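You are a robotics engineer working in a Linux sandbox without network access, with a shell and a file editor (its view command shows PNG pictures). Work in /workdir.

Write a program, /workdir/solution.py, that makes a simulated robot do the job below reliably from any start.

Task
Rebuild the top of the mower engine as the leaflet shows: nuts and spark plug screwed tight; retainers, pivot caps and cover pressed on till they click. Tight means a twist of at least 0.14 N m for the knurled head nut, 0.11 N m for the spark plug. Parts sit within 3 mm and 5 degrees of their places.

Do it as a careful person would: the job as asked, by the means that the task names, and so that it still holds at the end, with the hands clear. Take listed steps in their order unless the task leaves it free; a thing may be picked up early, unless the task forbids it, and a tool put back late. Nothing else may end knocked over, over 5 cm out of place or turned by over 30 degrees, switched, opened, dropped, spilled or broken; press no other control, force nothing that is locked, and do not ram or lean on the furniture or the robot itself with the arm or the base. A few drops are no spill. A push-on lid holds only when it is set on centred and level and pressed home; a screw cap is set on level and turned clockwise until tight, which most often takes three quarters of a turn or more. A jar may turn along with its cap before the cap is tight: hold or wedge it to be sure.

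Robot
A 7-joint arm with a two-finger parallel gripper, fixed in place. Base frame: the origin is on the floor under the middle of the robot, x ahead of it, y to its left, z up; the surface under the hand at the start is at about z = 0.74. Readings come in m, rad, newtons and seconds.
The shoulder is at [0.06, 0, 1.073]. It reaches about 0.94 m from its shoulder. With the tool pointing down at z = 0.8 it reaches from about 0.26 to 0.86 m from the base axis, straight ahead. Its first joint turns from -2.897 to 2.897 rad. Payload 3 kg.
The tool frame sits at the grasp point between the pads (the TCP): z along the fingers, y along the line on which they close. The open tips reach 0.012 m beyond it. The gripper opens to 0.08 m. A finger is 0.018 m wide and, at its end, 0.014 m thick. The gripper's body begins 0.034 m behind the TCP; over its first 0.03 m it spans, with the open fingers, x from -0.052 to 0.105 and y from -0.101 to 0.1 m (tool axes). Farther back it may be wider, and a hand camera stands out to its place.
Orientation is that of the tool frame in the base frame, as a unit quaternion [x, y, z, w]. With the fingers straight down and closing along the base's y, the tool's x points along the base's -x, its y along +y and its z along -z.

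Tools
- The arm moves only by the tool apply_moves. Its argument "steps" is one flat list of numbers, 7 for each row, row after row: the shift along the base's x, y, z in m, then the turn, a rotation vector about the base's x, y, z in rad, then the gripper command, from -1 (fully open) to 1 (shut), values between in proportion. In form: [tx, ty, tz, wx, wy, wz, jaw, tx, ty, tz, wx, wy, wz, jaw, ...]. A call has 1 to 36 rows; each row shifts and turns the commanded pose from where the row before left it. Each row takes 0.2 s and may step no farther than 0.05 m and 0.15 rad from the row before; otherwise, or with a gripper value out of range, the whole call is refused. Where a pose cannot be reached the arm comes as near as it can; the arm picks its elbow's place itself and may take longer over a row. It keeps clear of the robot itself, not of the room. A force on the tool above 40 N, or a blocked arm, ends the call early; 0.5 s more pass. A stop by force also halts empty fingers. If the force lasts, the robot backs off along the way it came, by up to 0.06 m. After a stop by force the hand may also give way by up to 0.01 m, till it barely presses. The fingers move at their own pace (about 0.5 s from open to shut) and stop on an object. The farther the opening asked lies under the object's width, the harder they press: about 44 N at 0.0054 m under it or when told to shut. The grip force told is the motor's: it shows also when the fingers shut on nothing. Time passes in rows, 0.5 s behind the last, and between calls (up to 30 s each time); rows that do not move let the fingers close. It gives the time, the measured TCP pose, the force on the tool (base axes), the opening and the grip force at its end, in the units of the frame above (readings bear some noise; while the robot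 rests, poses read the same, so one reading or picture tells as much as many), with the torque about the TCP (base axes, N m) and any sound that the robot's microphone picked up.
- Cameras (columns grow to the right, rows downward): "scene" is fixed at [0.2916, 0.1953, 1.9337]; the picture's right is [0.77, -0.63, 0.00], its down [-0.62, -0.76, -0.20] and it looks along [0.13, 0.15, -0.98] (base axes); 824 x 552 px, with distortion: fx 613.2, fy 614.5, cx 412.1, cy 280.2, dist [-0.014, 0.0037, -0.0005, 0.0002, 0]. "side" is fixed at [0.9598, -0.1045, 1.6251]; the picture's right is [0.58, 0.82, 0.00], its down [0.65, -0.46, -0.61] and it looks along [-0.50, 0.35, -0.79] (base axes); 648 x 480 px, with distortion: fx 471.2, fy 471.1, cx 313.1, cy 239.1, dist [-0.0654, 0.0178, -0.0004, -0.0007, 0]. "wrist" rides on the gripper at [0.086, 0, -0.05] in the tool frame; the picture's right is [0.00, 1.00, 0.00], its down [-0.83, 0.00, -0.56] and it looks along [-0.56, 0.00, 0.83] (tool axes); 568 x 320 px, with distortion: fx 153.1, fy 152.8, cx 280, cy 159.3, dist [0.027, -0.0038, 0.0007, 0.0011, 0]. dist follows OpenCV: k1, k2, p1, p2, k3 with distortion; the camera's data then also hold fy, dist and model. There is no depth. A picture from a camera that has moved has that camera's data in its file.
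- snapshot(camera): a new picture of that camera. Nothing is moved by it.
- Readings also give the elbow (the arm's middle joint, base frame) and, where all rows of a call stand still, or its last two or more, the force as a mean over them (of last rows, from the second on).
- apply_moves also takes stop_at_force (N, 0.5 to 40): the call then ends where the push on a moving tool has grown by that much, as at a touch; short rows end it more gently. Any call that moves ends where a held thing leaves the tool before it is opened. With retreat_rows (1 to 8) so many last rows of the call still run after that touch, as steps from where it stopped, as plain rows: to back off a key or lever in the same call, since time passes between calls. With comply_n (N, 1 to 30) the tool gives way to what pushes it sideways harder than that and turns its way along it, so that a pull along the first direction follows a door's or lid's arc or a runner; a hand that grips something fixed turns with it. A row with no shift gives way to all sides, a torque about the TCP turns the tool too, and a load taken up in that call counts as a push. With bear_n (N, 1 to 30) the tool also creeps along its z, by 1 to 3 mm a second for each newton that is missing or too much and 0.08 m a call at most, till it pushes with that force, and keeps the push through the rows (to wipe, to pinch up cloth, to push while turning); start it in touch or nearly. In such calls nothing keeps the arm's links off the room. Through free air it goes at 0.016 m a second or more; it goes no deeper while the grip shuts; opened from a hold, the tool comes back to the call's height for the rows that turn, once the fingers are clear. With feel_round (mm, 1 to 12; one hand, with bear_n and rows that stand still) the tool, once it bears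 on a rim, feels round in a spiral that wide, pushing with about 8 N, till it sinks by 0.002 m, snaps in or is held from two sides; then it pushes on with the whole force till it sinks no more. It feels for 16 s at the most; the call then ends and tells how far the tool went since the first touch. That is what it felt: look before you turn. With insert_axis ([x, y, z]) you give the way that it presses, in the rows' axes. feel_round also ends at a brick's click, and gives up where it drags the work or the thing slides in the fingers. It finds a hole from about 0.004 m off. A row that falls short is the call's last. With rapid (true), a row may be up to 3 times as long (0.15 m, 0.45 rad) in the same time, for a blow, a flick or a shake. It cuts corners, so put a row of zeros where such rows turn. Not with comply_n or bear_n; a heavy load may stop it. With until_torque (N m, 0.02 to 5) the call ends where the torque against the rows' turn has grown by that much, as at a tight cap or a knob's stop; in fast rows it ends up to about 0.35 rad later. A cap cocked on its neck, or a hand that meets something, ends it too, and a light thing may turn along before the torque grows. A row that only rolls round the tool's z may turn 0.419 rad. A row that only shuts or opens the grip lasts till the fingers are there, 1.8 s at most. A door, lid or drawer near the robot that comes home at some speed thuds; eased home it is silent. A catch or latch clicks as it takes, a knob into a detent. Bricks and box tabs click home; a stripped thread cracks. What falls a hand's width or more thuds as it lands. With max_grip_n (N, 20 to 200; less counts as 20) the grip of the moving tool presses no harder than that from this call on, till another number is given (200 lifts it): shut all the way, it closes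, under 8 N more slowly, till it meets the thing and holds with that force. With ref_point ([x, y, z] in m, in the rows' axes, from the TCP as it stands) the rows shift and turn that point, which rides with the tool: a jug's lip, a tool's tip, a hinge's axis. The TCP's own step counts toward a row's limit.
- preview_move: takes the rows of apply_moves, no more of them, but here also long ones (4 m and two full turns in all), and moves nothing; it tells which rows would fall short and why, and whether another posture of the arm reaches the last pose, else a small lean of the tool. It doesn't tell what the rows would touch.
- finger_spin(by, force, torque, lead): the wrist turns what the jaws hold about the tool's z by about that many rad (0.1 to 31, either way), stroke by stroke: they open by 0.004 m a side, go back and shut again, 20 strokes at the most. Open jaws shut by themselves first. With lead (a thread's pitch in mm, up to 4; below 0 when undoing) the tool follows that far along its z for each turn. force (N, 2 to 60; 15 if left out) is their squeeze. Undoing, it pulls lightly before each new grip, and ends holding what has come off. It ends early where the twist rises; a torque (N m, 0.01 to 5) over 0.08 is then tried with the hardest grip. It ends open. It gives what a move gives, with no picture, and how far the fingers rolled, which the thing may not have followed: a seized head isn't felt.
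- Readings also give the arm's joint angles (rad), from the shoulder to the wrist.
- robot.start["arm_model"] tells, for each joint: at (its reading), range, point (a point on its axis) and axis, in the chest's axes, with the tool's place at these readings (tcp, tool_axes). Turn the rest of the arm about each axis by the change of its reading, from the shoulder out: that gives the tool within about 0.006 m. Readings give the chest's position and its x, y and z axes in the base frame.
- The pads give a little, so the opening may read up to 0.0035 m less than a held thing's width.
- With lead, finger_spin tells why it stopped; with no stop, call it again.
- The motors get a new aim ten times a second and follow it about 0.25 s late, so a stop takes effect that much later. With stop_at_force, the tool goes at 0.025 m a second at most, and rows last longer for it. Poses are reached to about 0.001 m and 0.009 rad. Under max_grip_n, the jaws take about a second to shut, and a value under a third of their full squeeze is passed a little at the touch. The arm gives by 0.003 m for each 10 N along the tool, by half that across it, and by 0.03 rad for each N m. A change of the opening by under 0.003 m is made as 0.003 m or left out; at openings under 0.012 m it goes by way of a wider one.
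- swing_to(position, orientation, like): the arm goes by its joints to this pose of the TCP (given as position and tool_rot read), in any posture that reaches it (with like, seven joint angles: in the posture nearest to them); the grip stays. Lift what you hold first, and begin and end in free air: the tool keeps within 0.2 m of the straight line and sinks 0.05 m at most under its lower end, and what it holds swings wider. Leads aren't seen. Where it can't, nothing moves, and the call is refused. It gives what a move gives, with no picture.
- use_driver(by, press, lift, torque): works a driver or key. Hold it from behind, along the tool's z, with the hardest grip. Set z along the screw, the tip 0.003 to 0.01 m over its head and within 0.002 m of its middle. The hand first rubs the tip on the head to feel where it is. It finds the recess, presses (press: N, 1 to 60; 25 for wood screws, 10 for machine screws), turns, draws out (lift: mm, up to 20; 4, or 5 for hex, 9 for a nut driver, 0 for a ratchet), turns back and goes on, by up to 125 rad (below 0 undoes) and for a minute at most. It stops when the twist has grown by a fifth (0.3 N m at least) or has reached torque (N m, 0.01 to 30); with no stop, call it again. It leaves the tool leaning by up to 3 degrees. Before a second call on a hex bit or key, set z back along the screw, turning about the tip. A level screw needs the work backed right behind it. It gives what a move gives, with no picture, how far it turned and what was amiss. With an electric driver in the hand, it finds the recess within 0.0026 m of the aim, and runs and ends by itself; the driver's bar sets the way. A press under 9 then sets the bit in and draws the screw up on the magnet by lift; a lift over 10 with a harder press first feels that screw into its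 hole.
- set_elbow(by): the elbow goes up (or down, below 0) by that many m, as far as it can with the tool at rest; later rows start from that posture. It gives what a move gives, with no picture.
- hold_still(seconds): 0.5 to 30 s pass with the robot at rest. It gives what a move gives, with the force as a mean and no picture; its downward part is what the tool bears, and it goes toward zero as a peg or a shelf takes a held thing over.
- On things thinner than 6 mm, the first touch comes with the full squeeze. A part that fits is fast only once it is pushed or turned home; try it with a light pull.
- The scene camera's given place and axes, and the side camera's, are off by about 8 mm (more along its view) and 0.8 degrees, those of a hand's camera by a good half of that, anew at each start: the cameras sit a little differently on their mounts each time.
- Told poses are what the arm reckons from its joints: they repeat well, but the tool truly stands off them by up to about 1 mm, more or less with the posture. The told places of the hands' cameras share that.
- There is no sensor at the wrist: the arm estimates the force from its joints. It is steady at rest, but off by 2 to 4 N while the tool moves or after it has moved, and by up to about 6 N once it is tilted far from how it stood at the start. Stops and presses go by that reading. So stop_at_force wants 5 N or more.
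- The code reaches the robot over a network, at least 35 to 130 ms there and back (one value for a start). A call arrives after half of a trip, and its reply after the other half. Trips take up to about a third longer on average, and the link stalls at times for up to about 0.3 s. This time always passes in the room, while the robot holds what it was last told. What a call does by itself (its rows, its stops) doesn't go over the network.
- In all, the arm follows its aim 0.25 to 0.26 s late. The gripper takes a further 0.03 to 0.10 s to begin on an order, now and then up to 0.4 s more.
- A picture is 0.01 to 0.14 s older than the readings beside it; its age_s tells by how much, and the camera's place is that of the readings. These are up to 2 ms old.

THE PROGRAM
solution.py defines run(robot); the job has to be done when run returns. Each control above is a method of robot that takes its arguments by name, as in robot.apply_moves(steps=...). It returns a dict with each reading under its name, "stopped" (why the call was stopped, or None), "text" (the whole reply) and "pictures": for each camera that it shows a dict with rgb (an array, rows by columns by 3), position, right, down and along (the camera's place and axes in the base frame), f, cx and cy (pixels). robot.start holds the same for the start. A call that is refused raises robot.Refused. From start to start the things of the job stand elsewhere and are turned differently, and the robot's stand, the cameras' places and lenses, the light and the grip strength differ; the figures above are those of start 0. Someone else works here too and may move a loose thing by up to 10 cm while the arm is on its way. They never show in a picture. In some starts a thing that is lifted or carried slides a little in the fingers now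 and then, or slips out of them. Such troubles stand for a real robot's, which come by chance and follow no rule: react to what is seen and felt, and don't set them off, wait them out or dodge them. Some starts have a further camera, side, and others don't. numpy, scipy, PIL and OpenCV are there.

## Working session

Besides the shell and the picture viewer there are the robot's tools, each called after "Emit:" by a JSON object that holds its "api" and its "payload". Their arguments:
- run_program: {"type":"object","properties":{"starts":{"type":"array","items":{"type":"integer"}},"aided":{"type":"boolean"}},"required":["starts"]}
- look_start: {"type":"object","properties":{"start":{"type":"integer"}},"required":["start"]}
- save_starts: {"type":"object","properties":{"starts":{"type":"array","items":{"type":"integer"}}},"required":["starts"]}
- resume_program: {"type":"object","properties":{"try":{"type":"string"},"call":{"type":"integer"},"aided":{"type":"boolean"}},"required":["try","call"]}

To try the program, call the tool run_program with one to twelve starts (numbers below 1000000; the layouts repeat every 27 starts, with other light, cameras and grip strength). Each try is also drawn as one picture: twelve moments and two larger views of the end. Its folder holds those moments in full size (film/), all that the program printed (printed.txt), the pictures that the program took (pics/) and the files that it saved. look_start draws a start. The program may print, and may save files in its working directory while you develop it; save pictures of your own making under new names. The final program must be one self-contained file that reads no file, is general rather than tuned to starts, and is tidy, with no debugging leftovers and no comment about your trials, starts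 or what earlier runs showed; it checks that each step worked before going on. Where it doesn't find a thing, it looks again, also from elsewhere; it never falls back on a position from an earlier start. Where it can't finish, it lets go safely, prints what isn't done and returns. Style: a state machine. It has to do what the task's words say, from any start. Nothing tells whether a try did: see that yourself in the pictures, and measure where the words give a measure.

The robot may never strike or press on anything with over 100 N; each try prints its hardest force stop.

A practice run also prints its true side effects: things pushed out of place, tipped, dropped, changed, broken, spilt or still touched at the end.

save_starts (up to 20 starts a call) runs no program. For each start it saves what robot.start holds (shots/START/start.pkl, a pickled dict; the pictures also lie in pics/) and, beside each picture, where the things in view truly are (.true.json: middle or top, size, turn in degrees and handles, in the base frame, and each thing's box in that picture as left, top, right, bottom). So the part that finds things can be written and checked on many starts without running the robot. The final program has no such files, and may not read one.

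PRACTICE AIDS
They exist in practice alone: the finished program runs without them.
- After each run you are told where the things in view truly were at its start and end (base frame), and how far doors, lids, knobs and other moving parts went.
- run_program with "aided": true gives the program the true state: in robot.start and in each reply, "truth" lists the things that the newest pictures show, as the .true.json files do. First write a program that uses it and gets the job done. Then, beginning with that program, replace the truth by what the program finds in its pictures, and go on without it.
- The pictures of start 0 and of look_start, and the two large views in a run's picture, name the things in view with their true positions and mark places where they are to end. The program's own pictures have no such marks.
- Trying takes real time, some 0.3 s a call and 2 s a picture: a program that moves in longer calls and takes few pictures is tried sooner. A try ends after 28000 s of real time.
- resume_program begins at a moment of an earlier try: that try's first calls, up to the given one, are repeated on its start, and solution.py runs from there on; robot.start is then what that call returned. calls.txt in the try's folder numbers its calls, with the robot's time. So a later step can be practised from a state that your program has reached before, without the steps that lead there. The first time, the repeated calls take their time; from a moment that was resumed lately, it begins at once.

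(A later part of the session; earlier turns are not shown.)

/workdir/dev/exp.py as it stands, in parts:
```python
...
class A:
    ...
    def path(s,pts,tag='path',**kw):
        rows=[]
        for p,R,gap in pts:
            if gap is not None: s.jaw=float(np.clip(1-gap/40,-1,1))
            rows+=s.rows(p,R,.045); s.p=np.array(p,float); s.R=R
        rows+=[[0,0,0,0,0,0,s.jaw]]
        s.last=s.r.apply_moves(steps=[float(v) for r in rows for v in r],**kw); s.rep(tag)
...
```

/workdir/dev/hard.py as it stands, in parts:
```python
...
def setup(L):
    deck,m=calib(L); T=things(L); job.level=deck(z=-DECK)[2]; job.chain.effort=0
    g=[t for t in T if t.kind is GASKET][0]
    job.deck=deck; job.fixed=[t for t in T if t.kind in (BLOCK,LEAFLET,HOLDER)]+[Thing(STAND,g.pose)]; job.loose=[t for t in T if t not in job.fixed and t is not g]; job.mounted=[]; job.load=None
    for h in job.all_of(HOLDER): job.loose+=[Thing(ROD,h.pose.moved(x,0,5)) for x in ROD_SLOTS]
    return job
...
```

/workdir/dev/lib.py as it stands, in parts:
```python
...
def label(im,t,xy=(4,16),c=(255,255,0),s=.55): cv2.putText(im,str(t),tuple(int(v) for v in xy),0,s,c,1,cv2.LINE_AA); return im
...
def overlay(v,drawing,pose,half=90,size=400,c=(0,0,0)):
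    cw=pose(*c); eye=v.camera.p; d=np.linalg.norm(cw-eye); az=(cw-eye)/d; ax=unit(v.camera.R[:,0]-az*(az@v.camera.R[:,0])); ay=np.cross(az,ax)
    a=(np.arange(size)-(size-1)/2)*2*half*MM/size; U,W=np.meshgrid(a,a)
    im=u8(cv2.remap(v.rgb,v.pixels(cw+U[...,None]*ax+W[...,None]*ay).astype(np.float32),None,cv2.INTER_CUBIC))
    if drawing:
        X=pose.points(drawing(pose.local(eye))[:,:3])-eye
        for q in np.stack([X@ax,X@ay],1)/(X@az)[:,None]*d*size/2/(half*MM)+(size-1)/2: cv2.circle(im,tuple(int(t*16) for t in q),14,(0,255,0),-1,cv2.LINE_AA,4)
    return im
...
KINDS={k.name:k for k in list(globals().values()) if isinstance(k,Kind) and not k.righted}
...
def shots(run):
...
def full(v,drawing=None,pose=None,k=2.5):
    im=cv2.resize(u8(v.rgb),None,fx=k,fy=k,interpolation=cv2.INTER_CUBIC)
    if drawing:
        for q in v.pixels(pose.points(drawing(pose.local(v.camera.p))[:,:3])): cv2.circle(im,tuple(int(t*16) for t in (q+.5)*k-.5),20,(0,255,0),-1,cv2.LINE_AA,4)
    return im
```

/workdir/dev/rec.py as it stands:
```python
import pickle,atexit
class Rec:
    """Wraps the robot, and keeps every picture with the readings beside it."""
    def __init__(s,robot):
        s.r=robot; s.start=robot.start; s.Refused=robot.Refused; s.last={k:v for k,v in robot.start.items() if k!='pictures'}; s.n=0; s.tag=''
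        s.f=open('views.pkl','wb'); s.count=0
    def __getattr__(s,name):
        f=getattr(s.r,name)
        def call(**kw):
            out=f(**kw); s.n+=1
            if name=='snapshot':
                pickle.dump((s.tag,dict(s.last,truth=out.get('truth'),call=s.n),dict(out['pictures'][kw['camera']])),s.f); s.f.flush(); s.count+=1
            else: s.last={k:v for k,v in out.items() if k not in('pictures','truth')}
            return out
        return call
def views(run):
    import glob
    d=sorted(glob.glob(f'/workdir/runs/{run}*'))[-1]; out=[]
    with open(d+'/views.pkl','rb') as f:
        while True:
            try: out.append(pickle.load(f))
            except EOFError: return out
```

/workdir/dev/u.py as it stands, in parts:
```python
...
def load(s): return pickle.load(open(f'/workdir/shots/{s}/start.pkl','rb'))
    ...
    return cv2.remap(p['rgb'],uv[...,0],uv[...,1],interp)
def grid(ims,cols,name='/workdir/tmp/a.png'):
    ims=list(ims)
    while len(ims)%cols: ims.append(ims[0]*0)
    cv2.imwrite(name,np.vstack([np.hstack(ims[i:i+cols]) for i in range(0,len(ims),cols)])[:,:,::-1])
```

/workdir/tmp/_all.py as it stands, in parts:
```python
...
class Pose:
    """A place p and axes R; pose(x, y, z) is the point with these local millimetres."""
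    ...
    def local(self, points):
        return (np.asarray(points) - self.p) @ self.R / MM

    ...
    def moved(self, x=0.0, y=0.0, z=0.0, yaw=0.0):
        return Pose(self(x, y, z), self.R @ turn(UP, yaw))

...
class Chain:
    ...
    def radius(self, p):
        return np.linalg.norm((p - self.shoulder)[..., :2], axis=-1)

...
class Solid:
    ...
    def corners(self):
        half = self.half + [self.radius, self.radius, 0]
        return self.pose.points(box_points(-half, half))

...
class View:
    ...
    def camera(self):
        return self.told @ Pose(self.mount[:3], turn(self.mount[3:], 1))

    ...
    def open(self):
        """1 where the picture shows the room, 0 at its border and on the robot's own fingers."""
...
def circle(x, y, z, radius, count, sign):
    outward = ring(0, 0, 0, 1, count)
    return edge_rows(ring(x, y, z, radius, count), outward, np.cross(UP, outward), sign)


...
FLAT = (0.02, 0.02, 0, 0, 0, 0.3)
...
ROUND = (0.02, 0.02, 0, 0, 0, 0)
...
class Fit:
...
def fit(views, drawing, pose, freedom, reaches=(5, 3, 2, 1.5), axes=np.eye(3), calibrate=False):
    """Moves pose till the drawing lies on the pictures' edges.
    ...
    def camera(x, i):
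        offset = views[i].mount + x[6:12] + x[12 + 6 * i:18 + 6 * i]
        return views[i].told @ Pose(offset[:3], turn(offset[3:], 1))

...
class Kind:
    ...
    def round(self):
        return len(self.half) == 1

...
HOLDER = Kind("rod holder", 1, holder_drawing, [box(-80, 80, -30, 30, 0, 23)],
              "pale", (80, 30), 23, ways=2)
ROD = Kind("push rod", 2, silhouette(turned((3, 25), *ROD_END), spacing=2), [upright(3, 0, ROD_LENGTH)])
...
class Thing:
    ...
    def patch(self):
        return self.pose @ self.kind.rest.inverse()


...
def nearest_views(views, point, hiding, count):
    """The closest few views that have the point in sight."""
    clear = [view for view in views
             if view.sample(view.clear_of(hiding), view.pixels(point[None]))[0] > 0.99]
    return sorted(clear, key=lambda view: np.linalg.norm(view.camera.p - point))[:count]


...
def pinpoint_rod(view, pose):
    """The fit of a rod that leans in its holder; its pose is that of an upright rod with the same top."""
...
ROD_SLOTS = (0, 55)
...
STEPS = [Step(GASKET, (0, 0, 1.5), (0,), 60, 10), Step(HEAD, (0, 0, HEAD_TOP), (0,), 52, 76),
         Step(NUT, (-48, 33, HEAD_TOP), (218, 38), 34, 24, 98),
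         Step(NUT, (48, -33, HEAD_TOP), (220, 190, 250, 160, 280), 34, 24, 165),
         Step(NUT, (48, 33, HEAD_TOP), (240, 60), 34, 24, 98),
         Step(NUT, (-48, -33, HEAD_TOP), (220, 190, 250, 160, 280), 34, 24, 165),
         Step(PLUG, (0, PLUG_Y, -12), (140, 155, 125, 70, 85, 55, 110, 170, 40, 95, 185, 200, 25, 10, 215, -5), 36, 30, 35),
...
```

```bash
cd /workdir && cat src/c_view.py src/d_fit.py && cat tmp/x7.py && cat tmp/hook_roddrop.py
```

```text
# ------------------------------------------------------------------------------------------------
# Pictures
# ------------------------------------------------------------------------------------------------

class View:
    """One picture with its lens and place. mount is the camera's offset from its told place."""

    def __init__(self, picture, mount=None, hand=None, gap=80.0):
        self.rgb = np.asarray(picture["rgb"], np.float32)
        self.height, self.width = self.rgb.shape[:2]
        self.focal = np.array([picture["f"], picture.get("fy", picture["f"])])
        self.centre = np.array([picture["cx"], picture["cy"]])
        self.lens = np.array(picture.get("dist", np.zeros(5)), float)
        axes = np.transpose([picture[k] for k in ("right", "down", "along")])
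        self.told = Pose(picture["position"], Rotation.from_matrix(axes).as_matrix())
        self.mount = np.zeros(6) if mount is None else mount
        self.hand, self.gap = hand, gap
        self.widest = 1.08 * np.linalg.norm([self.width, self.height] / self.focal) / 2
        self.cache = {}

    @property
    def camera(self):
        return self.told @ Pose(self.mount[:3], turn(self.mount[3:], 1))

    def pixels(self, points, camera=None):
        """Where the points show; those outside the lens's field go far off the picture."""
        d = (camera or self.camera).local(points)
        xy = d[..., :2] / np.maximum(d[..., 2:], 1e-3)
        r = np.sum(xy * xy, -1, keepdims=True)
        outside = r > self.widest ** 2
        r = np.minimum(r, self.widest ** 2)
        k1, k2, p1, p2, k3 = self.lens
        bent = (xy * (1 + r * (k1 + r * (k2 + r * k3)) + 2 * xy[..., :1] * p2 + 2 * xy[..., 1:] * p1)
                + r * [p2, p1])
        return np.where(outside, xy / np.maximum(1, abs(xy).max(-1, keepdims=True) / 20), bent) * self.focal + self.centre

    def rays(self, pixels):
        matrix = np.array([[self.focal[0], 0, self.centre[0]], [0, self.focal[1], self.centre[1]],
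                           [0, 0, 1]])
        xy = cv2.undistortPoints(np.asarray(pixels, float).reshape(-1, 1, 2), matrix, self.lens)
        return unit(np.c_[xy[:, 0], np.ones(len(xy))] @ self.camera.R.T)

    def on_plane(self, pixels, z):
        rays, eye = self.rays(pixels), self.camera.p
        return eye + rays * ((z - eye[2]) / np.minimum(rays[:, 2:], -1e-3))

    def sample(self, image, pixels, border=0.0):
        at = np.asarray(pixels, np.float32)
        flat = at.reshape(-1, at.shape[-2] if at.ndim > 2 else 1, 2)
        got = cv2.remap(image, flat, None, cv2.INTER_LINEAR, borderValue=(border,) * 4)
        return got.reshape(at.shape[:-1] + image.shape[2:])

    def paint(self, mask, points, value=0.0, grow=0):
        """Fills the outline of a convex set of points."""
        a, b = np.triu_indices(len(points), 1)
        share = np.linspace(0, 1, 9)[:, None, None]
        points = (points[a] * share + points[b] * (1 - share)).reshape(-1, 3)
        points = points[self.camera.local(points)[:, 2] > 5]
        if len(points) > 2:
            hull = cv2.convexHull(np.int32(self.pixels(points) * 16))
            cv2.fillConvexPoly(mask, hull, value, shift=4)
            if grow:
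                cv2.polylines(mask, [hull], True, value, 2 * grow, shift=4)

    @property
    def open(self):
        """1 where the picture shows the room, 0 at its border and on the robot's own fingers."""
        if "open" not in self.cache:
            mask = np.zeros((self.height, self.width), np.float32)
            mask[3:-3, 3:-3] = 1
            if self.hand is not None:
                for side, piece in itertools.product((-1, 1), FINGER_OUTLINE):
                    corners = (piece + [0, self.gap / 2, 0]) * [1, side, 1]
                    self.paint(mask, self.hand.points(corners), grow=1)
                mask[int(self.pixels(self.hand(24, 0, -34))[1]) - 6:] = 0
            self.cache["open"] = mask
        return self.cache["open"]

    @property
    def tint(self):
        """Redness, blueness and lightness as logarithms, zero for the table's wood."""
        if "tint" not in self.cache:
            r, g, b = np.moveaxis(np.log(self.rgb + 6), 2, 0)
            tint = np.dstack([r - g, b - g, (r + g) / 2])
            wood = (tint[..., 0] > 0.12) & (tint[..., 0] < 0.35) & (tint[..., 1] < -0.33)
            base = np.median(tint[wood], axis=0) if wood.mean() > 0.02 else (0.22, -0.43, 5.1)
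            self.cache["tint"] = (tint - base).astype(np.float32)
        return self.cache["tint"]

    def coloured(self, *names):
        """1 where the nearest of the COLOURS is one of these."""
        if "colour" not in self.cache:
            self.cache["colour"] = np.argmin([np.sum(((self.tint - tint) * [1, 1, 0.3]) ** 2, -1)
                                              for tint in COLOURS.values()], 0)
        return np.float32([name in names for name in COLOURS])[self.cache["colour"]]

    def clear_of(self, solids):
        """Like open, but also 0 where one of the solids stands in the way."""
        mask = self.open.copy()
        for solid in solids:
            self.paint(mask, solid.corners(), grow=1)
        return mask

    def without(self, solids):
        """The same picture, with what these solids cover left out."""
        view = copy(self)
        view.cache = dict(self.cache, open=self.clear_of(solids))
        return view


COLOURS = {"wood": (0, 0, 0), "shade": (0.02, -0.02, -0.6), "pale": (-0.04, 0.16, 0.05),
           "grey": (-0.2, 0.36, 0), "black": (-0.16, 0.35, -1.2), "blue": (-0.32, 0.72, -1.1),
           "brass": (0.08, -0.5, -0.3), "copper": (0.36, -0.2, -0.35), "red": (0.5, 0.06, -0.45)}


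FINGER_OUTLINE = [box_points((-9.5, 0, -7), (9.5, 14.5, 12.5)),
                  np.vstack([box_points((-10, 7, -7), (10, 15, -6)),
                             box_points((-11, 12, -36), (11, 28, -34))])]


class Sheet:
    """A square grid of points on a level plane, on which pictures are laid out from above."""

    def __init__(self, views, middle, half, step, hiding=()):
        self.views, self.middle, self.step = views, np.array(middle, float), step
        self.size = 2 * int(half / step) + 1
        self.points = self.point(*np.indices((self.size, self.size)))
        self.layers = []
        for view in views:
            pixels = view.pixels(self.points)
            distance = np.linalg.norm(self.points - view.camera.p, axis=-1)
            steep = (view.camera.p[2] - self.middle[2]) / distance
            weight = view.sample(view.clear_of(hiding), pixels) * (steep > 0.4) / distance ** 3
            self.layers.append((view, pixels, np.float32(weight)))
        self.weight = sum(weight for _, _, weight in self.layers)
        self.seen = np.float32(self.weight > 0)

    def point(self, i, j):
        offset = np.stack(np.broadcast_arrays(i - self.size // 2, j - self.size // 2, 0), -1)
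        return self.middle + offset * self.step * MM

    def blend(self, image_of):
        return sum(view.sample(image_of(view), pixels) * weight
                   for view, pixels, weight in self.layers) / (self.weight + 1e-9)

    def share(self, *colours):
        return self.blend(lambda view: view.coloured(*colours))

    def mean(self, image, stencil):
        """The mean of the image under the stencil at each cell, and how much of it is in sight."""
        stencil = np.float32(stencil) / np.sum(stencil)
        seen = cv2.filter2D(self.seen, -1, stencil, borderType=cv2.BORDER_CONSTANT)
        return cv2.filter2D(image, -1, stencil, borderType=cv2.BORDER_CONSTANT) / (seen + 1e-3), seen

    def offsets(self, reach):
        """Offsets (mm) of the cells of a stencil from its middle."""
        cells = np.arange(-int(reach / self.step) - 1, int(reach / self.step) + 2) * self.step
        return np.stack(np.meshgrid(cells, cells, [0.0], indexing="ij"), -1)[:, :, 0]


# ------------------------------------------------------------------------------------------------
# Fitting a drawing to pictures. A drawing is a function of the eye's place in the part's frame. It
# gives rows of point, outward direction, tangent and sign (+1: lighter outside, 0: any contrast).
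# ------------------------------------------------------------------------------------------------

def edge_rows(points, outward, tangent, sign):
    points = np.atleast_2d(points)
    return np.column_stack([points, np.broadcast_to(outward, points.shape),
                            np.broadcast_to(tangent, points.shape), np.full(len(points), sign)])


def ring(x, y, z, radius, count=24):
    angle = np.arange(count) * 2 * np.pi / count
    return np.c_[x + radius * np.cos(angle), y + radius * np.sin(angle), np.full(count, z)]


def circle(x, y, z, radius, count, sign):
    outward = ring(0, 0, 0, 1, count)
    return edge_rows(ring(x, y, z, radius, count), outward, np.cross(UP, outward), sign)


def line(a, b, outward, count, sign):
    share = (np.arange(count)[:, None] + 0.5) / count
    return edge_rows(a + share * np.subtract(b, a), outward, unit(np.subtract(b, a)), sign)


def frame(x0, x1, y0, y1, z, corner, count, sign=0):
    """The straight parts of a rectangle's outline."""
    return np.vstack([line((x0 + corner, y0, z), (x1 - corner, y0, z), (0, -1, 0), count, sign),
                      line((x0 + corner, y1, z), (x1 - corner, y1, z), (0, 1, 0), count, sign),
                      line((x0, y0 + corner, z), (x0, y1 - corner, z), (-1, 0, 0), count, sign),
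                      line((x1, y0 + corner, z), (x1, y1 - corner, z), (1, 0, 0), count, sign)])


def rounded(x0, x1, y0, y1, z, corner, count):
    """A rectangle's whole outline with its round corners."""
    arcs = circle(0, 0, z, corner, 16, 0)[np.arange(16) % 4 > 0]
    arcs[:, :2] += np.where(arcs[:, :2] > 0, [x1 - corner, y1 - corner], [x0 + corner, y0 + corner])
    return np.vstack([frame(x0, x1, y0, y1, z, corner, count), arcs])


def flanks(x, y, radius, bottom, top, eye, count):
    """The two side edges of an upright cylinder."""
    toward = np.arctan2(eye[1] - y, eye[0] - x)
    spread = np.arccos(min(radius / np.hypot(eye[0] - x, eye[1] - y), 0.99))
    return np.vstack([line((x, y, bottom) + radius * out, (x, y, top) + radius * out, out, count, 0)
                      for out in (heading(toward - spread), heading(toward + spread))])


def turned(*profile):
    """Points on a solid of revolution round z, from (radius, z) pairs."""
    return np.vstack([ring(0, 0, z, radius) for radius, z in profile])


def slab(x0, x1, y0, y1, z0, z1, corner):
    """Points on a box with rounded upright edges."""
    return np.vstack([ring(x, y, z, corner, 16) for x in (x0 + corner, x1 - corner)
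                      for y in (y0 + corner, y1 - corner) for z in (z0, z1)])


def outline(bodies, eye, spacing, sign=0):
    """The silhouette of a union of convex bodies, each given as points."""
    ahead = unit(np.vstack(bodies).mean(0) - eye)
    across = unit(np.cross(ahead, np.eye(3)[np.argmin(abs(ahead))]))
    basis = np.c_[across, np.cross(ahead, across)]

    def flat(points):
        return np.float32(1000 * ((points - eye) @ basis) / ((points - eye) @ ahead)[:, None])

    hulls = [body[cv2.convexHull(flat(body), returnPoints=False)[:, 0]] for body in bodies]
    rows = []
    for hull in hulls:
        steps = np.roll(hull, -1, 0) - hull
        ends = np.cumsum(np.linalg.norm(np.cross(steps, unit(hull - eye)), axis=1)) + 1e-9
        along = np.arange(spacing / 2, ends[-1], spacing)
        k = np.searchsorted(ends, along)
        points = hull[k] + steps[k] * (1 - (ends[k] - along) / np.diff(ends, prepend=0)[k])[:, None]
        outward = unit(np.cross(steps[k], points - eye))
        outward *= np.sign(np.sum(outward * (points - hull.mean(0)), 1))[:, None]
        free = np.ones(len(points), bool)
        for other in (flat(h) for h in hulls if h is not hull):
            free &= [cv2.pointPolygonTest(other, tuple(map(float, q)), False) < 0
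                     for q in flat(points + 0.5 * outward)]
        rows.append(edge_rows(points, outward, unit(steps[k]), sign)[free])
    return np.vstack(rows)


def edge_normals(view, pose, rows, camera=None):
    """Each row's pixel and the outward direction of its edge in the picture."""
    at, out, along = view.pixels(pose.points(np.stack(
        [rows[:, :3], rows[:, :3] + 0.1 * rows[:, 3:6], rows[:, :3] + 0.1 * rows[:, 6:9]])), camera)
    normal = unit((along - at)[:, ::-1] * [-1, 1])
    return at, normal * np.sign(np.sum((out - at) * normal, 1))[:, None]


def edge_strength(change, sign):
    return np.where(sign == 0, np.linalg.norm(change, axis=-1) / 1.73, change.mean(-1) * sign)


def find_edges(view, pose, rows, reach, camera):
    """The strongest edge within reach (pixels) of each row: pixel, normal and weight."""
    at, normal = edge_normals(view, pose, rows, camera)
    offsets = np.arange(-reach - 1.5, reach + 1.51, 0.25)
    probes = at[:, None] + offsets[:, None] * normal[:, None]
    profile = view.sample(view.rgb, probes)
    slope = ndimage.gaussian_filter1d(profile, 1.8, axis=1, order=1)[:, 5:-5] * 4
    strength = edge_strength(slope, rows[:, 9:]) * 100 / (profile.mean((1, 2))[:, None] + 30)
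    k = np.argmax(strength * (1 - 0.3 * (offsets[5:-5] / reach) ** 2), 1)
    k = np.clip(k, 1, strength.shape[1] - 2)
    a, b, c = (strength[np.arange(len(k)), k + i] for i in (-1, 0, 1))
    shift = offsets[5:-5][k] + 0.25 * np.clip(0.5 * (a - c) / np.minimum(a - 2 * b + c, -1e-6), -2, 2)
    seen = view.sample(view.open, probes[:, [5, len(offsets) // 2, -6]]).min(1) > 0.99
    found = seen & (b > 2) & (b > 0.97 * np.maximum(a, c))
    return at + normal * shift[:, None], normal, found * np.minimum(b / 9, 1), seen


def contrast(view, poses, rows, colour=""):
    """How well the picture shows the drawing's edges, and its colour inside them, at many poses."""
    sides = np.stack([rows[:, :3] - rows[:, 3:6] * 2, rows[:, :3] + rows[:, 3:6] * 2])
    at = view.pixels(np.array([pose.points(sides) for pose in poses]))
    inner, outer = np.moveaxis(view.sample(view.rgb, at), 1, 0)
    own = view.sample(view.coloured(colour), at)
    strength = edge_strength(outer - inner, rows[:, 9]) / ((outer + inner).mean(-1) / 2 + 30)
    return np.mean((np.clip(strength / 0.2, -0.5, 1) + own[:, 0] - own[:, 1])
                   * view.sample(view.open, at).min(1), 1)


FLAT = (0.02, 0.02, 0, 0, 0, 0.3)
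FLAT_ANY_HEIGHT = (0.02, 0.02, 0.02, 0, 0, 0.3)
FREE = (0.02, 0.02, 0.02, 0.2, 0.2, 0.3)
ROUND = (0.02, 0.02, 0, 0, 0, 0)
WIDE_SEARCH = (11, 8, 6, 4, 3, 2, 1.5)


@dataclass
class Fit:
    pose: Pose
    match: float    # share of the edges in sight that lie where the drawing has them
    seen: float     # share of the drawing that is in sight
    mount: np.ndarray


def fit(views, drawing, pose, freedom, reaches=(5, 3, 2, 1.5), axes=np.eye(3), calibrate=False):
    """Moves pose till the drawing lies on the pictures' edges.

    freedom is how far it is expected to shift along and turn about the given axes (0: not at
    all). With calibrate the offset of the camera on its mount is found along with it.
    """
    count = len(views)
    spread = np.r_[freedom, np.full(6, 0.01 * calibrate), np.tile(np.repeat([3e-4, 6e-4], 3), count)]
    spread = np.maximum(spread, 1e-8)
    x = np.zeros(len(spread))

    def placed(x):
        return Pose(pose.p + axes @ x[:3], turn(axes @ x[3:6], 1) @ pose.R)

    def camera(x, i):
        offset = views[i].mount + x[6:12] + x[12 + 6 * i:18 + 6 * i]
        return views[i].told @ Pose(offset[:3], turn(offset[3:], 1))

    def misses(x, i):
        at, normal = edges[i][:2]
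        return np.sum((views[i].pixels(placed(x).points(rows[i][:, :3]), camera(x, i)) - at) * normal, 1)

    for reach in reaches:
        rows = [drawing(placed(x).local(view.camera.p)) for view in views]
        edges = [find_edges(view, placed(x), rows[i], reach, camera(x, i))
                 for i, view in enumerate(views)]
        slopes = []
        for i in range(count):
            here, slope = misses(x, i), np.zeros((len(rows[i]), len(x)))
            for j in np.flatnonzero(spread[:6] > 1e-8).tolist() + list(range(6, 12)):
                slope[:, j] = (misses(x + 1e-6 * np.eye(len(x))[j], i) - here) / 1e-6
            slope[:, 12 + 6 * i:18 + 6 * i] = slope[:, 6:12]
            slopes.append(slope)
        slope, trust = np.vstack(slopes), np.concatenate([e[2] for e in edges])
        miss = np.concatenate([misses(x, i) for i in range(count)])
        for width in np.array([1, 0.7, 0.5, 0.35, 0.35]) * reach:
            weight = trust / (1 + (miss / width) ** 2) ** 2 / 0.35 ** 2
            step = -np.linalg.solve(slope.T @ (slope * weight[:, None]) + np.diag(spread ** -2.0),
                                    slope.T @ (weight * miss) + x / spread ** 2)
            x, miss = x + step, miss + slope @ step
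    seen = np.concatenate([e[3] for e in edges])
    return Fit(placed(x), np.sum((abs(miss) < 0.7) & (trust > 0)) / max(seen.sum(), 1), seen.mean(),
               views[0].mount + x[6:12])


import sys,time; sys.path.insert(0,'/workdir/dev')
from lib import *
np.set_printoptions(precision=2,suppress=True,linewidth=200)
def streaks(sheet, table, feat):
    steel = sheet.blend(feat)
    offsets = sheet.offsets(64)
    best, best_yaw = np.zeros_like(steel), np.zeros_like(steel)
    for yaw in np.arange(0, 180, 2.5) * DEG:
        x, y, _ = np.moveaxis(offsets @ turn(UP, yaw), -1, 0)
        (core, seen), (left, _), (right, _) = (sheet.mean(steel, (abs(x) < 62) & (abs(y - side) < 1.8)) for side in (0, 7, -7))
        score = (core - np.maximum(left, right)) * np.sqrt(np.maximum(seen, 0)) * (seen > 0.5) * (table.margin(sheet.points) > 8)
        best_yaw[score > best] = yaw
        best = np.maximum(best, score)
    for _ in range(3):
        cell = np.unravel_index(best.argmax(), best.shape)
        yield best[cell], Pose.flat(*sheet.point(*cell)[:2], table.top, best_yaw[cell])
        cv2.circle(best, (int(cell[1]), int(cell[0])), int(66 / sheet.step), 0, -1)
for s in (0,3,9,10,14,19):
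    run=f'057_start{s}'
    job=pickle.load(open(sorted(glob.glob(rundir(run)+'/ck/*'))[-1],'rb'))
    S=[v for v in shots(run) if v.width==568]; v=S[-1]
    tr=[l.split('TRUTH')[1][:70] for l in open(rundir(run)+'/notes.txt') if 'TRUTH' in l][-2:]
    print(s,[ (t[:20],t[-12:]) for t in tr])
    hiding=solids_of(t for t in job.things if t.kind not in (HOLDER,))
    mid=v.on_plane(np.array([[280,160]]),job.level)[0]
    for name,feat in (('b-l',lambda v: v.tint[...,1]-v.tint[...,2]),('b',lambda v: v.tint[...,1]),('gb',lambda v: v.coloured('grey','black'))):
        t0=time.time()
        sheet=Sheet([v],np.r_[mid[:2],job.level+.003],220,2.0,hiding)
        print('   ',name,[(round(float(sc),2),job.deck.local(p.p)[:2].round().tolist()) for sc,p in streaks(sheet,job.table,feat)],round(time.time()-t0,1))
job.on_locate(); job.on_survey()
dice=np.random.default_rng(int(abs(job.deck.p[0])*1e5))
for k,rod in enumerate(job.all_of(ROD)):
  try:
    checkpoint(job)
    was=rod.pose
    if not job.pick(rod,plain_grasps(ROD)): note('NOPICK'); continue
    if k==0:
        job.arm.glide(job.arm.aim.raised(-dice.choice([30,10])))
    else:
        job.rise()
    h=(job.arm.pose@job.load.pose).p[2]-was.p[2]
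    lost=job.let_go(16)
    job.arm.robot.hold_still(seconds=3.0)
    job.rise()
    v=job.view_of(lost.pose.p*[1,1,0]+job.level*UP,290)
    job.arm.overview()
    tr=job.arm.robot.r.snapshot(camera='scene').get('truth') or []
    note('DROP',h=h*1e3,at=job.deck.local(lost.pose.p))
    for x in tr:
        if x['name']=='push rod': note('TRUTH',job.deck.local(np.array(x['centre'])).round(),{a:b for a,b in x.items() if a not in ('name','centre','box')})
  except Trouble as e:
    note('TROUBLE',e); job.get_clear()
checkpoint(job)
job.rise()
job.state=State.DONE
```

```bash
cd /workdir && cat dev/hard.py && cat tmp/syn.py && cat src/b_kin.py | sed -n 1,153p
```

```text
import sys,time; sys.path.insert(0,'/workdir/dev')
from lib import *
job=loadjob('045_start2',112)
def setup(L):
    deck,m=calib(L); T=things(L); job.level=deck(z=-DECK)[2]; job.chain.effort=0
    g=[t for t in T if t.kind is GASKET][0]
    job.deck=deck; job.fixed=[t for t in T if t.kind in (BLOCK,LEAFLET,HOLDER)]+[Thing(STAND,g.pose)]; job.loose=[t for t in T if t not in job.fixed and t is not g]; job.mounted=[]; job.load=None
    for h in job.all_of(HOLDER): job.loose+=[Thing(ROD,h.pose.moved(x,0,5)) for x in ROD_SLOTS]
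    return job
if __name__=='__main__':
  for L in map(int,sys.argv[1:]):
    setup(L); deck=job.deck
    ahead=[Thing(HEAD,deck.raised(HEAD_TOP)),Thing(PLUG,deck.moved(0,PLUG_Y,HEAD_TOP-12))]
    rods=job.all_of(ROD)
    for t in job.loose:
        if t.kind is ROD: continue
        job.chain.effort=0; t0=time.time()
        def ok(things,choice,care=6.0):
            job.chain.effort=0
            try: return int(bool(job.plan_pick(t,choice,planner=Planner(job.chain,job.level,things,care))))
            except Trouble: return 'E'
        if t.kind is not HEAD and ok(job.fixed+ahead+rods,plain_grasps(t.kind))==1: continue
        if t.kind is HEAD and ok(job.fixed+rods,plain_grasps(t.kind))==1: continue
        mk=makeshift_grasps(t.kind)
        print(L,t.kind.name,deck.local(t.patch.p)[:2].round(),'yaw %.0f'%(wrap(t.patch.yaw-deck.yaw)/DEG),'r %.2f'%job.chain.radius(t.pose.p),'az %.0f'%(wrap(job.chain.azimuth(t.pose.p)-deck.yaw)/DEG),'plain/no head',ok(job.fixed+rods,plain_grasps(t.kind)),'mk6',ok(job.fixed+rods,mk),'mk2.5',ok(job.fixed+rods,mk,2.5),'norods+head',ok(job.fixed+ahead,plain_grasps(t.kind)),ok(job.fixed+ahead,mk,2.5),'%.0fs'%(time.time()-t0),flush=True)
import sys,time; sys.path.insert(0,'/workdir/dev')
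from hard import *
np.set_printoptions(precision=2,suppress=True,linewidth=200)
half=int(sys.argv[1]); dice=np.random.default_rng(half)
pool=[]; rmax={}; gaps=[]
for L in range(27):
    job=setup(L)
    for t in job.loose:
        if t.kind is not ROD:
            pool.append((t.kind,job.deck.local(t.patch.p)[:2])); rmax[t.kind]=max(rmax.get(t.kind,0),job.chain.radius(t.patch.p))
            gaps.append([room(f.solids,load_balls(t)[None,:,:3]*MM,np.zeros(1),99)[0] for f in job.fixed if f.kind in (BLOCK,LEAFLET,HOLDER)])
if half==0: print({k.name:round(v,2) for k,v in rmax.items()}); print(np.sort(np.array(gaps),0)[:12].T)
bad=[]; n=0; t00=time.time()
while time.time()-t00<500:
    L=dice.integers(27); job=setup(L); fixed=job.fixed[:-1]+job.all_of(ROD)
    for _ in range(12):
        kind,xy=pool[dice.integers(len(pool))]
        t=Thing(kind,Pose(job.deck(*(xy+dice.normal(size=2)*15),-DECK),turn(UP,dice.random()*7))@kind.rest)
        r=job.chain.radius(t.patch.p)
        if r>rmax[kind]+.005 or r<.24 or room(solids_of(fixed),load_balls(t)[None,:,:3]*MM,np.zeros(1))[0]<9: continue
        n+=1
        def ok(things,mk=False,care=6.0):
            job.chain.effort=0; pl=Planner(job.chain,job.level,things,care)
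            try: return int(bool(job.plan_pick(t,pl.makeshift_grasps(t) if mk else plain_grasps(kind),planner=pl)))
            except (Trouble,ValueError,LookupError): return 0
        if ok(fixed) or ok(fixed,True,2.5): continue
        res=[ok(T) or 2*ok(T,True,2.5) for T in ([f for f in fixed if f.kind not in (HOLDER,ROD)],[f for f in fixed if f.kind is not LEAFLET])]
        print(n,L,kind.name,job.deck.local(t.patch.p)[:2].round(),'yaw %.0f r %.2f'%(wrap(t.patch.yaw-job.deck.yaw)/DEG,r),'noholder,noleaflet',res,flush=True)
        bad.append((L,kind.name,t.pose.p,t.pose.R,res))
print('n',n,'bad',len(bad)); pickle.dump(bad,open(f'/workdir/tmp/bad{half}.pkl','wb'))
# ------------------------------------------------------------------------------------------------
# The arm's shape and its joints
# ------------------------------------------------------------------------------------------------

def lattice(xs, ys, zs, radius):
    return np.array([(x, y, z, radius) for x in xs for y in ys for z in zs], float)


# Balls (x, y, z, radius) in the tool frame. FINGER is the +y finger with the jaws shut.
FINGER = np.vstack([lattice((-9, 0, 9), (0, 7, 14), (12,), 0)]
                   + [lattice((-4.5, 4.5), (4.5, thick - 4.5), (z,), 4.6) for z, thick in
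                      ((7, 14), (1, 14.5), (-5, 16), (-12, 19), (-19, 22), (-26, 25), (-32, 27))])
HAND = np.vstack([lattice(np.linspace(-22, 22, 5), np.linspace(-100, 100, 21), (-35,), 1),
                  lattice((-14, 14), np.linspace(-88, 88, 9), (-52, -76), 16),
                  lattice((0,), np.linspace(-70, 70, 7), (-98,), 33),
                  lattice((-42,), (-12, 0, 12), (-50, -65, -80), 12),
                  lattice((-52,), (-22, 0, 22), (-40,), 0),
                  lattice((93,), (0,), (-61,), 24), lattice((45, 70), (-8, 8), (-72, -95), 20),
                  lattice((0,), (0,), (-140, -175, -210, -245), 49)])
# Balls along the forearm (toward the wrist, along the wrist's hinge, radius) from the wrist.
FOREARM = np.array([(-384, 0, 62), (-340, 0, 60), (-300, 0, 58), (-260, 0, 58), (-220, 8, 56),
                    (-185, 35, 46), (-150, 68, 38), (-115, 82, 38), (-80, 86, 40), (-45, 84, 46),
                    (0, 74, 56), (0, 35, 52), (0, -5, 54)], float)


def hand_balls(gap, care):
    """The hand's balls at this opening, each swollen by the room that it wants around it."""
    finger = FINGER + [0, gap / 2, 0, 1.5]
    return np.vstack([finger, finger * [1, -1, 1, 1], HAND + [0, 0, 0, care]])


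class Chain:
    """Forward and inverse kinematics from the robot's own description, for many poses at once."""

    JOINT_ROOM = np.array([0.1, 0.1, 0.1, 0.1, 0.1, 0.1, 0.2])
    MOST_EFFORT = 5000      # solutions that a search for one move may ask for

    def __init__(self, start):
        model = start["arm_model"]
        chest = Pose(start["chest position"], np.transpose(start["chest axes"]))
        self.at = np.array(model["at"])
        self.low, self.high = np.transpose(model["range"])
        self.point = chest.points(np.array(model["point"]) / MM)
        self.axis = unit(np.array(model["axis"]) @ chest.R.T)
        self.tool = chest @ Pose(model["tcp"], Rotation.from_matrix(
            np.transpose(model["tool_axes"])).as_matrix())
        self.shoulder = self.point[1]
        self.effort = 0
        self.cross = np.array([np.cross(np.eye(3), a) for a in self.axis])

    def azimuth(self, p):
        return np.arctan2(p[..., 1] - self.shoulder[1], p[..., 0] - self.shoulder[0])

    def radius(self, p):
        return np.linalg.norm((p - self.shoulder)[..., :2], axis=-1)

    def forward(self, q):
        """Tool places, tool axes, joint points and joint axes for the postures q."""
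        R, t = np.tile(np.eye(3), (len(q), 1, 1)), np.zeros((len(q), 3))
        points, axes = [], []
        for point, axis, K, angle in zip(self.point, self.axis, self.cross, (q - self.at).T):
            points.append(R @ point + t)
            axes.append(R @ axis)
            angle = angle[:, None, None]
            R = R @ (np.eye(3) + np.sin(angle) * K + (1 - np.cos(angle)) * (K @ K))
            t = points[-1] - R @ point
        return R @ self.tool.p + t, R @ self.tool.R, np.stack(points, 1), np.stack(axes, 1)

    def guess(self, p, R):
        """A plain elbow-up posture near each pose, with the last joint inside its range."""
        azimuth = self.azimuth(p - 0.2 * R[:, :, 2])
        q = np.tile([0.0, 0.4, 0.0, 1.8, 0.0, 0.94, 0.0], (len(p), 1))
        q[:, 0] = azimuth
        ahead = self.forward(q)[1]
        roll = np.arctan2(np.sum(R[:, :, 0] * ahead[:, :, 1] - R[:, :, 1] * ahead[:, :, 0], 1),
                          np.sum(R[:, :, 0] * ahead[:, :, 0] + R[:, :, 1] * ahead[:, :, 1], 1))
        middle = (self.low[6] + self.high[6]) / 2
        q[:, 6] = middle + wrap(roll - middle)
        return q

    def solve(self, poses, swivel=None, seed=None):
        """Postures for these poses, and which are good; swivel leans the elbow's hinge."""
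        self.effort += 1
        if self.effort % self.MOST_EFFORT == 0:
            raise Trouble("no way for the arm was found")
        p, R = np.array([pose.p for pose in poses]), np.array([pose.R for pose in poses])
        q = self.guess(p, R) if seed is None else seed
        if swivel is None:
            swivel = self.forward(q)[3][:, 3, 2]
        for _ in range(40):
            at, axes_now, points, axes = self.forward(q)
            error = np.c_[p - at, 0.3 * rotvec(R @ axes_now.transpose(0, 2, 1)),
                          0.1 * (swivel - axes[:, 3, 2])]
            if abs(error).max() < 2e-5:
                break
            lean = np.cross(axes, axes[:, 3:4])[:, :, 2:] * (np.arange(7) < 3)[:, None]
            J = np.concatenate([np.cross(axes, at[:, None] - points), 0.3 * axes, 0.1 * lean], 2)
            step = np.linalg.solve(J @ J.transpose(0, 2, 1) + 1e-4 * np.eye(7),
                                   J @ error[:, :, None])[:, :, 0]
            step /= np.maximum(1, abs(step).max(1, keepdims=True) / 0.4)
            q = np.clip(q + step, self.low + self.JOINT_ROOM, self.high - self.JOINT_ROOM)
        return q, (abs(error[:, :6]).max(1) < 5e-4) & (q[:, 3] > 0.62)

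    def arm_balls(self, q):
        """Centres (posture, ball, 3) and radii of balls that cover the forearm and the wrist."""
        _, _, points, axes = self.forward(q)
        wrist, along, hinge = points[:, 5, None], axes[:, 4, None], axes[:, 5, None]
        centres = wrist + (FOREARM[:, :1] * along + FOREARM[:, 1:2] * hinge) * MM
        elbow = points[:, 3, None] + np.array([[-55], [55]]) * axes[:, 3, None] * MM
        return np.concatenate([centres, elbow], 1), np.r_[FOREARM[:, 2], 62, 62]


# ------------------------------------------------------------------------------------------------
# Obstacles
# ------------------------------------------------------------------------------------------------

def box_points(low, high):
    return np.array(list(itertools.product(*zip(low, high))), float)


class Solid:
    """A box between two corners in a pose's frame, swollen sideways by a radius."""

    def __init__(self, pose, low, high, radius=0.0):
        low, high = np.array(low, float), np.array(high, float)
        self.pose = Pose(pose(*(low + high) / 2), pose.R)
        self.half, self.radius = (high - low) / 2, radius
        self.reach = np.linalg.norm(self.half) + radius

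    def corners(self):
        half = self.half + [self.radius, self.radius, 0]
        return self.pose.points(box_points(-half, half))

    def distance(self, points):
        """Signed distance in millimetres."""
        d = abs(self.pose.local(points)) - self.half
        side = (np.hypot(np.maximum(d[..., 0], 0), np.maximum(d[..., 1], 0))
                + np.minimum(np.maximum(d[..., 0], d[..., 1]), 0) - self.radius)
        return (np.hypot(np.maximum(side, 0), np.maximum(d[..., 2], 0))
                + np.minimum(np.maximum(side, d[..., 2]), 0))


def room(solids, centres, radii, enough=40.0):
    """Least free space (mm, at most enough) between each set of balls and the solids."""
    least = np.full(len(centres), enough)
    low, high = centres.min((0, 1)), centres.max((0, 1))
    for solid in solids:
        nearest = np.clip(solid.pose.p, low, high)
        if np.linalg.norm(nearest - solid.pose.p) / MM < solid.reach + radii.max() + enough:
            least = np.minimum(least, (solid.distance(centres) - radii).min(1))
    return least
```

```bash
cd /workdir && cat dev/lib.py dev/trailer.py dev/ed.py | head -150; ls runs | grep -E "start(11|12|38|39|65|66)$"
```

```text
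import glob,os,sys,pickle
sys.path.insert(0,'/workdir/dev')
_src=''.join(open(f).read() for f in sorted(glob.glob('/workdir/src/*.py')))
open('/workdir/tmp/_all.py','w').write(_src)
exec(compile(_src,'/workdir/tmp/_all.py','exec'))
from u import load,truth,grid
def handof(r): return Pose(r['position'],Rotation.from_quat(r['tool_rot']).as_matrix())
def u8(a): return np.clip(a,0,255).astype(np.uint8)
def label(im,t,xy=(4,16),c=(255,255,0),s=.55): cv2.putText(im,str(t),tuple(int(v) for v in xy),0,s,c,1,cv2.LINE_AA); return im
from rec import views as rawviews
def getviews(run,tag=None,mount=None):
    return [View(p,mount,handof(r),r['finger_gap']*1000) for t,r,p in rawviews(run) if tag is None or t==tag]
def overlay(v,drawing,pose,half=90,size=400,c=(0,0,0)):
    cw=pose(*c); eye=v.camera.p; d=np.linalg.norm(cw-eye); az=(cw-eye)/d; ax=unit(v.camera.R[:,0]-az*(az@v.camera.R[:,0])); ay=np.cross(az,ax)
    a=(np.arange(size)-(size-1)/2)*2*half*MM/size; U,W=np.meshgrid(a,a)
    im=u8(cv2.remap(v.rgb,v.pixels(cw+U[...,None]*ax+W[...,None]*ay).astype(np.float32),None,cv2.INTER_CUBIC))
    if drawing:
        X=pose.points(drawing(pose.local(eye))[:,:3])-eye
        for q in np.stack([X@ax,X@ay],1)/(X@az)[:,None]*d*size/2/(half*MM)+(size-1)/2: cv2.circle(im,tuple(int(t*16) for t in q),14,(0,255,0),-1,cv2.LINE_AA,4)
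    return im
SURVEY={}
for _d in sorted(glob.glob('/workdir/runs/03[789]_*')+glob.glob('/workdir/runs/040_*')):
    _s=int(_d.split('start')[1])
    if _s not in (30,40,41): SURVEY[_s%27]=os.path.basename(_d)
def alltruth(L):
    T={}
    for s in (L,L+27):
        if os.path.exists(f'/workdir/shots/{s}'):
            for t in truth(s): T[(t['name'],tuple(np.round(t['centre'],2)))]=t
    return list(T.values())
def calib(L):
    p,R,m=pickle.load(open('/workdir/tmp/cal.pkl','rb'))[L]; return Pose(p,R),m
def survey(L,tags=('survey','over')):
    deck,m=calib(L); return deck,[v for t in tags for v in getviews(SURVEY[L],t,m)]
def plane(deck,x0,x1,y0,y1,z,step):
    X,Y=np.meshgrid(np.arange(x0,x1,step),np.arange(y1,y0,-step)); return deck.points(np.stack([X,Y,X*0+z],-1))
def things(L):
    K={k.name:k for k in (BLOCK,LEAFLET,HOLDER)+LOOSE}
    return [Thing(K[n],Pose(p,R)) for n,p,R in pickle.load(open(f'/workdir/tmp/things{L}.pkl','rb'))]
import devkit
devkit.G=globals(); note=devkit.note; checkpoint=lambda job:None
KINDS={k.name:k for k in list(globals().values()) if isinstance(k,Kind) and not k.righted}
def rundir(run): return sorted(glob.glob(f'/workdir/runs/{run}*'))[-1]
def loadjob(run,call):
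    f=sorted(glob.glob(rundir(run)+'/ck/%04d_*'%call))[0]; return pickle.load(open(f,'rb'))
def shots(run):
    out=[]
    for t,r,p in rawviews(run):
        c=r['ctx']; v=View(p,c and c['mount'],handof(r),r['finger_gap']*1000); v.tag=t; v.call=r['call']; v.truth=r['truth']
        v.step=v.load=None
        if c:
            v.deck=c['deck'] and Pose(*c['deck']); v.load=c['load'] and Thing(KINDS[c['load'][0]],Pose(*c['load'][1:])); v.step=STEPS[-c['step']] if c['step'] else None
            v.things=[Thing(KINDS[n],Pose(a,b)) for n,a,b,m in c['things']]; v.mounted=[t for t,e in zip(v.things,c['things']) if e[3]]
        out.append(v)
    return out
def full(v,drawing=None,pose=None,k=2.5):
    im=cv2.resize(u8(v.rgb),None,fx=k,fy=k,interpolation=cv2.INTER_CUBIC)
    if drawing:
        for q in v.pixels(pose.points(drawing(pose.local(v.camera.p))[:,:3])): cv2.circle(im,tuple(int(t*16) for t in (q+.5)*k-.5),20,(0,255,0),-1,cv2.LINE_AA,4)
    return im


# ---- development only
import sys as _sys
_sys.path.insert(0, '/workdir/dev')
import devkit as _dk
_dk.G = globals()
note, checkpoint, run = _dk.note, _dk.checkpoint, _dk.run
def sub(f,a,b,n=1):
    import glob
    f=glob.glob(f'/workdir/src/{f}_*.py')[0] if len(f)<=2 else f
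    s=open(f).read(); assert a in s,(f,a); assert n==0 or s.count(a)==1,(f,a,s.count(a)); open(f,'w').write(s.replace(a,b))
def redef(f,name,new):
    """replace a def (function or method) by new text"""
    import glob,re
    f=glob.glob(f'/workdir/src/{f}_*.py')[0]
    L=open(f).read().split('\n'); k=[i for i,l in enumerate(L) if re.match(r' *def %s\('%name,l)]; assert len(k)==1,(name,k); k=k[0]
    ind=len(L[k])-len(L[k].lstrip()); e=k+1
    while e<len(L) and (not L[e].strip() or len(L[e])-len(L[e].lstrip())>ind): e+=1
    while not L[e-1].strip(): e-=1
    L[k:e]=new.strip('\n').split('\n') if new.strip() else []
    open(f,'w').write('\n'.join(L))
038_start38
038_start39
```

```bash
cd /workdir && cat > tmp/m1.py <<'E'
import sys; sys.path.insert(0,'/workdir/dev')
from hard import *
np.set_printoptions(precision=2,suppress=True,linewidth=200)
def draw(job,extra=None):
    im=np.full((700,900,3),235,np.uint8)
    def px(p):
        l=job.deck.local(p); return np.int32(np.stack([450+l[...,0]*0.9,400-l[...,1]*0.9],-1))
    for t in job.things+([extra] if extra else []):
        for s in t.solids:
            c=(255,0,0) if t is extra else (60,60,60) if t in job.fixed else (0,90,200)
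            cv2.polylines(im,[cv2.convexHull(px(s.corners()))],True,c,1)
        cv2.putText(im,t.kind.name[:6],tuple(px(t.pose.p).tolist()),0,.4,(0,120,0),1)
    for r in (.5,.6,.7,.8):
        cv2.circle(im,tuple(px(job.chain.shoulder).tolist()),int(r*900),(200,200,200),1)
    cv2.circle(im,tuple(px(job.chain.shoulder).tolist()),5,(0,0,0),-1)
    return im
if __name__=='__main__':
    ims=[label(draw(setup(L)),L,c=(0,0,0)) for L in (11,12)]
    cv2.imwrite('/workdir/tmp/a.png',np.hstack(ims)[...,::-1])
    for h in (0,1):
        for L,n,p,R,res in pickle.load(open(f'/workdir/tmp/bad{h}.pkl','rb')):
            job=setup(L); t=Thing(KINDS[n],Pose(p,R)); print(L,n,job.deck.local(t.patch.p)[:2].round(),'r %.2f'%job.chain.radius(t.patch.p),res)
E
python tmp/m1.py
```

```text
11 nut [-18. 160.] r 0.81 [0, 0]
11 retainer [179.  92.] r 0.77 [1, 0]
11 pivot cap [ 86. 153.] r 0.81 [0, 0]
2 retainer [ 13. 174.] r 0.80 [0, 2]
11 spark plug [-53. 148.] r 0.79 [0, 0]
2 pivot cap [ 54. 216.] r 0.84 [0, 0]
5 pivot cap [ 54. 154.] r 0.80 [0, 0]
12 pivot cap [ 71. 212.] r 0.85 [0, 0]
2 retainer [ -2. 184.] r 0.81 [0, 0]
5 spark plug [321. 121.] r 0.86 [1, 0]
9 spring [ -36. -115.] r 0.31 [0, 0]
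26 pivot cap [370. 195.] r 0.88 [1, 0]
12 pivot cap [270. 180.] r 0.87 [1, 0]
11 pivot cap [ 41. 170.] r 0.82 [0, 0]
```

View /workdir/tmp/a.png

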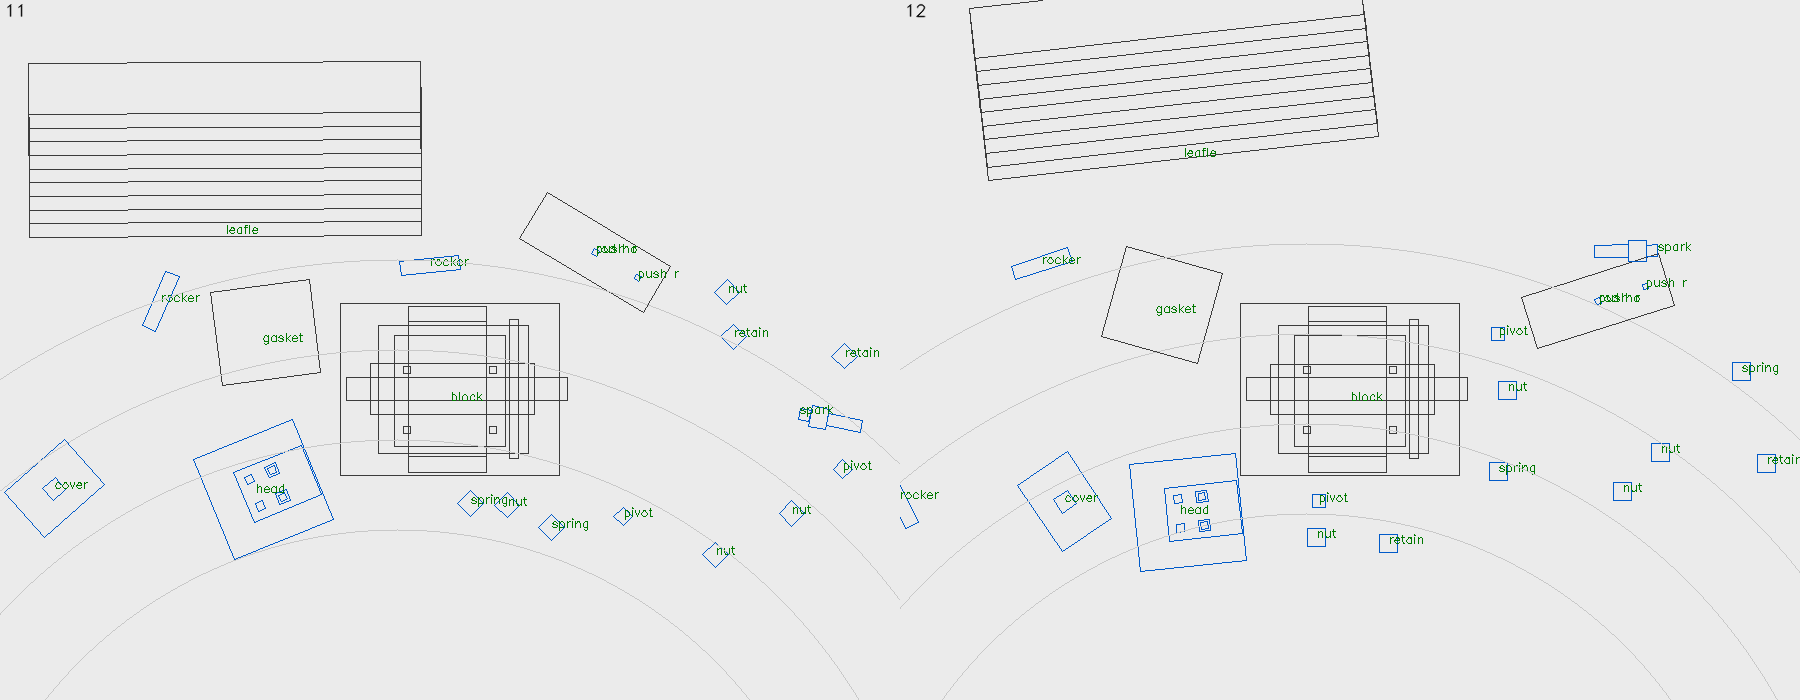

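```bash
cd /workdir && cat > tmp/m2.py <<'E'
import sys; sys.path.insert(0,'/workdir/dev')
from lib import *
np.set_printoptions(precision=2,suppress=True,linewidth=200)
ims=[]
for run in ('056_start16','056_start17','056_start23','056_start25','056_start26','056_start56','056_start54','056_start55'):
    S=[v for v in shots(run) if v.width==568 and v.step is not None]
    c=[v for v in S if v.step is STEPS[12] and v.load is None]
    v=c[0]; h=[t for t in v.things if t.kind is HOLDER][0]
    ims.append(overlay(v,None,h.pose,70,400,(27,0,23)))
    out=[]
    for x in ROD_SLOTS+(-55,):
        f=pinpoint_rod(v,h.pose.moved(x,0,5)); out.append((round(f.match,2),round(f.seen,2)))
    f=fit([v],holder_drawing,h.pose,FLAT,(3,2,1.5))
    sv=[w for w in S if w.step is STEPS[0] and w.deck is not None and w.camera.p[2]>h.pose.p[2]+.37][:9]
    o2=[]
    for x in ROD_SLOTS+(-55,-28):
        p=h.pose.moved(x,0,5); nv=nearest_views(sv,p(z=80),[],3)
        o2.append(round(fit(nv,ROD.drawing,p,ROUND,(3,2,1.5)).match,2))
    print(run,[tuple(map(float,o)) for o in out],h.pose.local(f.pose.p),round(f.match,2),len(sv),np.array(o2))
cv2.imwrite('/workdir/tmp/a.png',np.vstack([np.hstack(ims[:4]),np.hstack(ims[4:])])[...,::-1])
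E
python tmp/m2.py
```

```text
056_start16 [(0.24, 1.0), (0.97, 1.0), (0.21, 1.0)] [-0.49 -0.99  0.  ] 1.0 7 [0.93 0.75 0.22 0.29]
056_start17 [(0.21, 1.0), (0.97, 1.0), (0.16, 1.0)] [0.35 0.48 0.  ] 1.0 7 [0.93 0.8  0.32 0.22]
056_start23 [(0.16, 1.0), (0.97, 1.0), (0.2, 1.0)] [ 0.81 -0.45  0.  ] 1.0 7 [0.93 0.8  0.19 0.21]
056_start25 [(0.28, 1.0), (0.96, 1.0), (0.19, 1.0)] [ 1.92 -0.66  0.  ] 1.0 9 [0.89 0.82 0.22 0.09]
056_start26 [(0.14, 1.0), (0.86, 1.0), (0.09, 1.0)] [ 1.13 -2.98  0.  ] 1.0 7 [0.9  0.75 0.26 0.43]
056_start56 [(0.06, 1.0), (0.95, 1.0), (0.08, 1.0)] [ 2.09 -3.76  0.  ] 1.0 7 [0.89 0.8  0.13 0.21]
056_start54 [(0.22, 1.0), (0.96, 1.0), (0.1, 1.0)] [ 1.02 -0.1   0.  ] 1.0 7 [0.89 0.7  0.35 0.4 ]
056_start55 [(0.17, 1.0), (0.95, 1.0), (0.12, 1.0)] [ 1.07 -1.19  0.  ] 1.0 7 [0.95 0.76 0.2  0.19]
```

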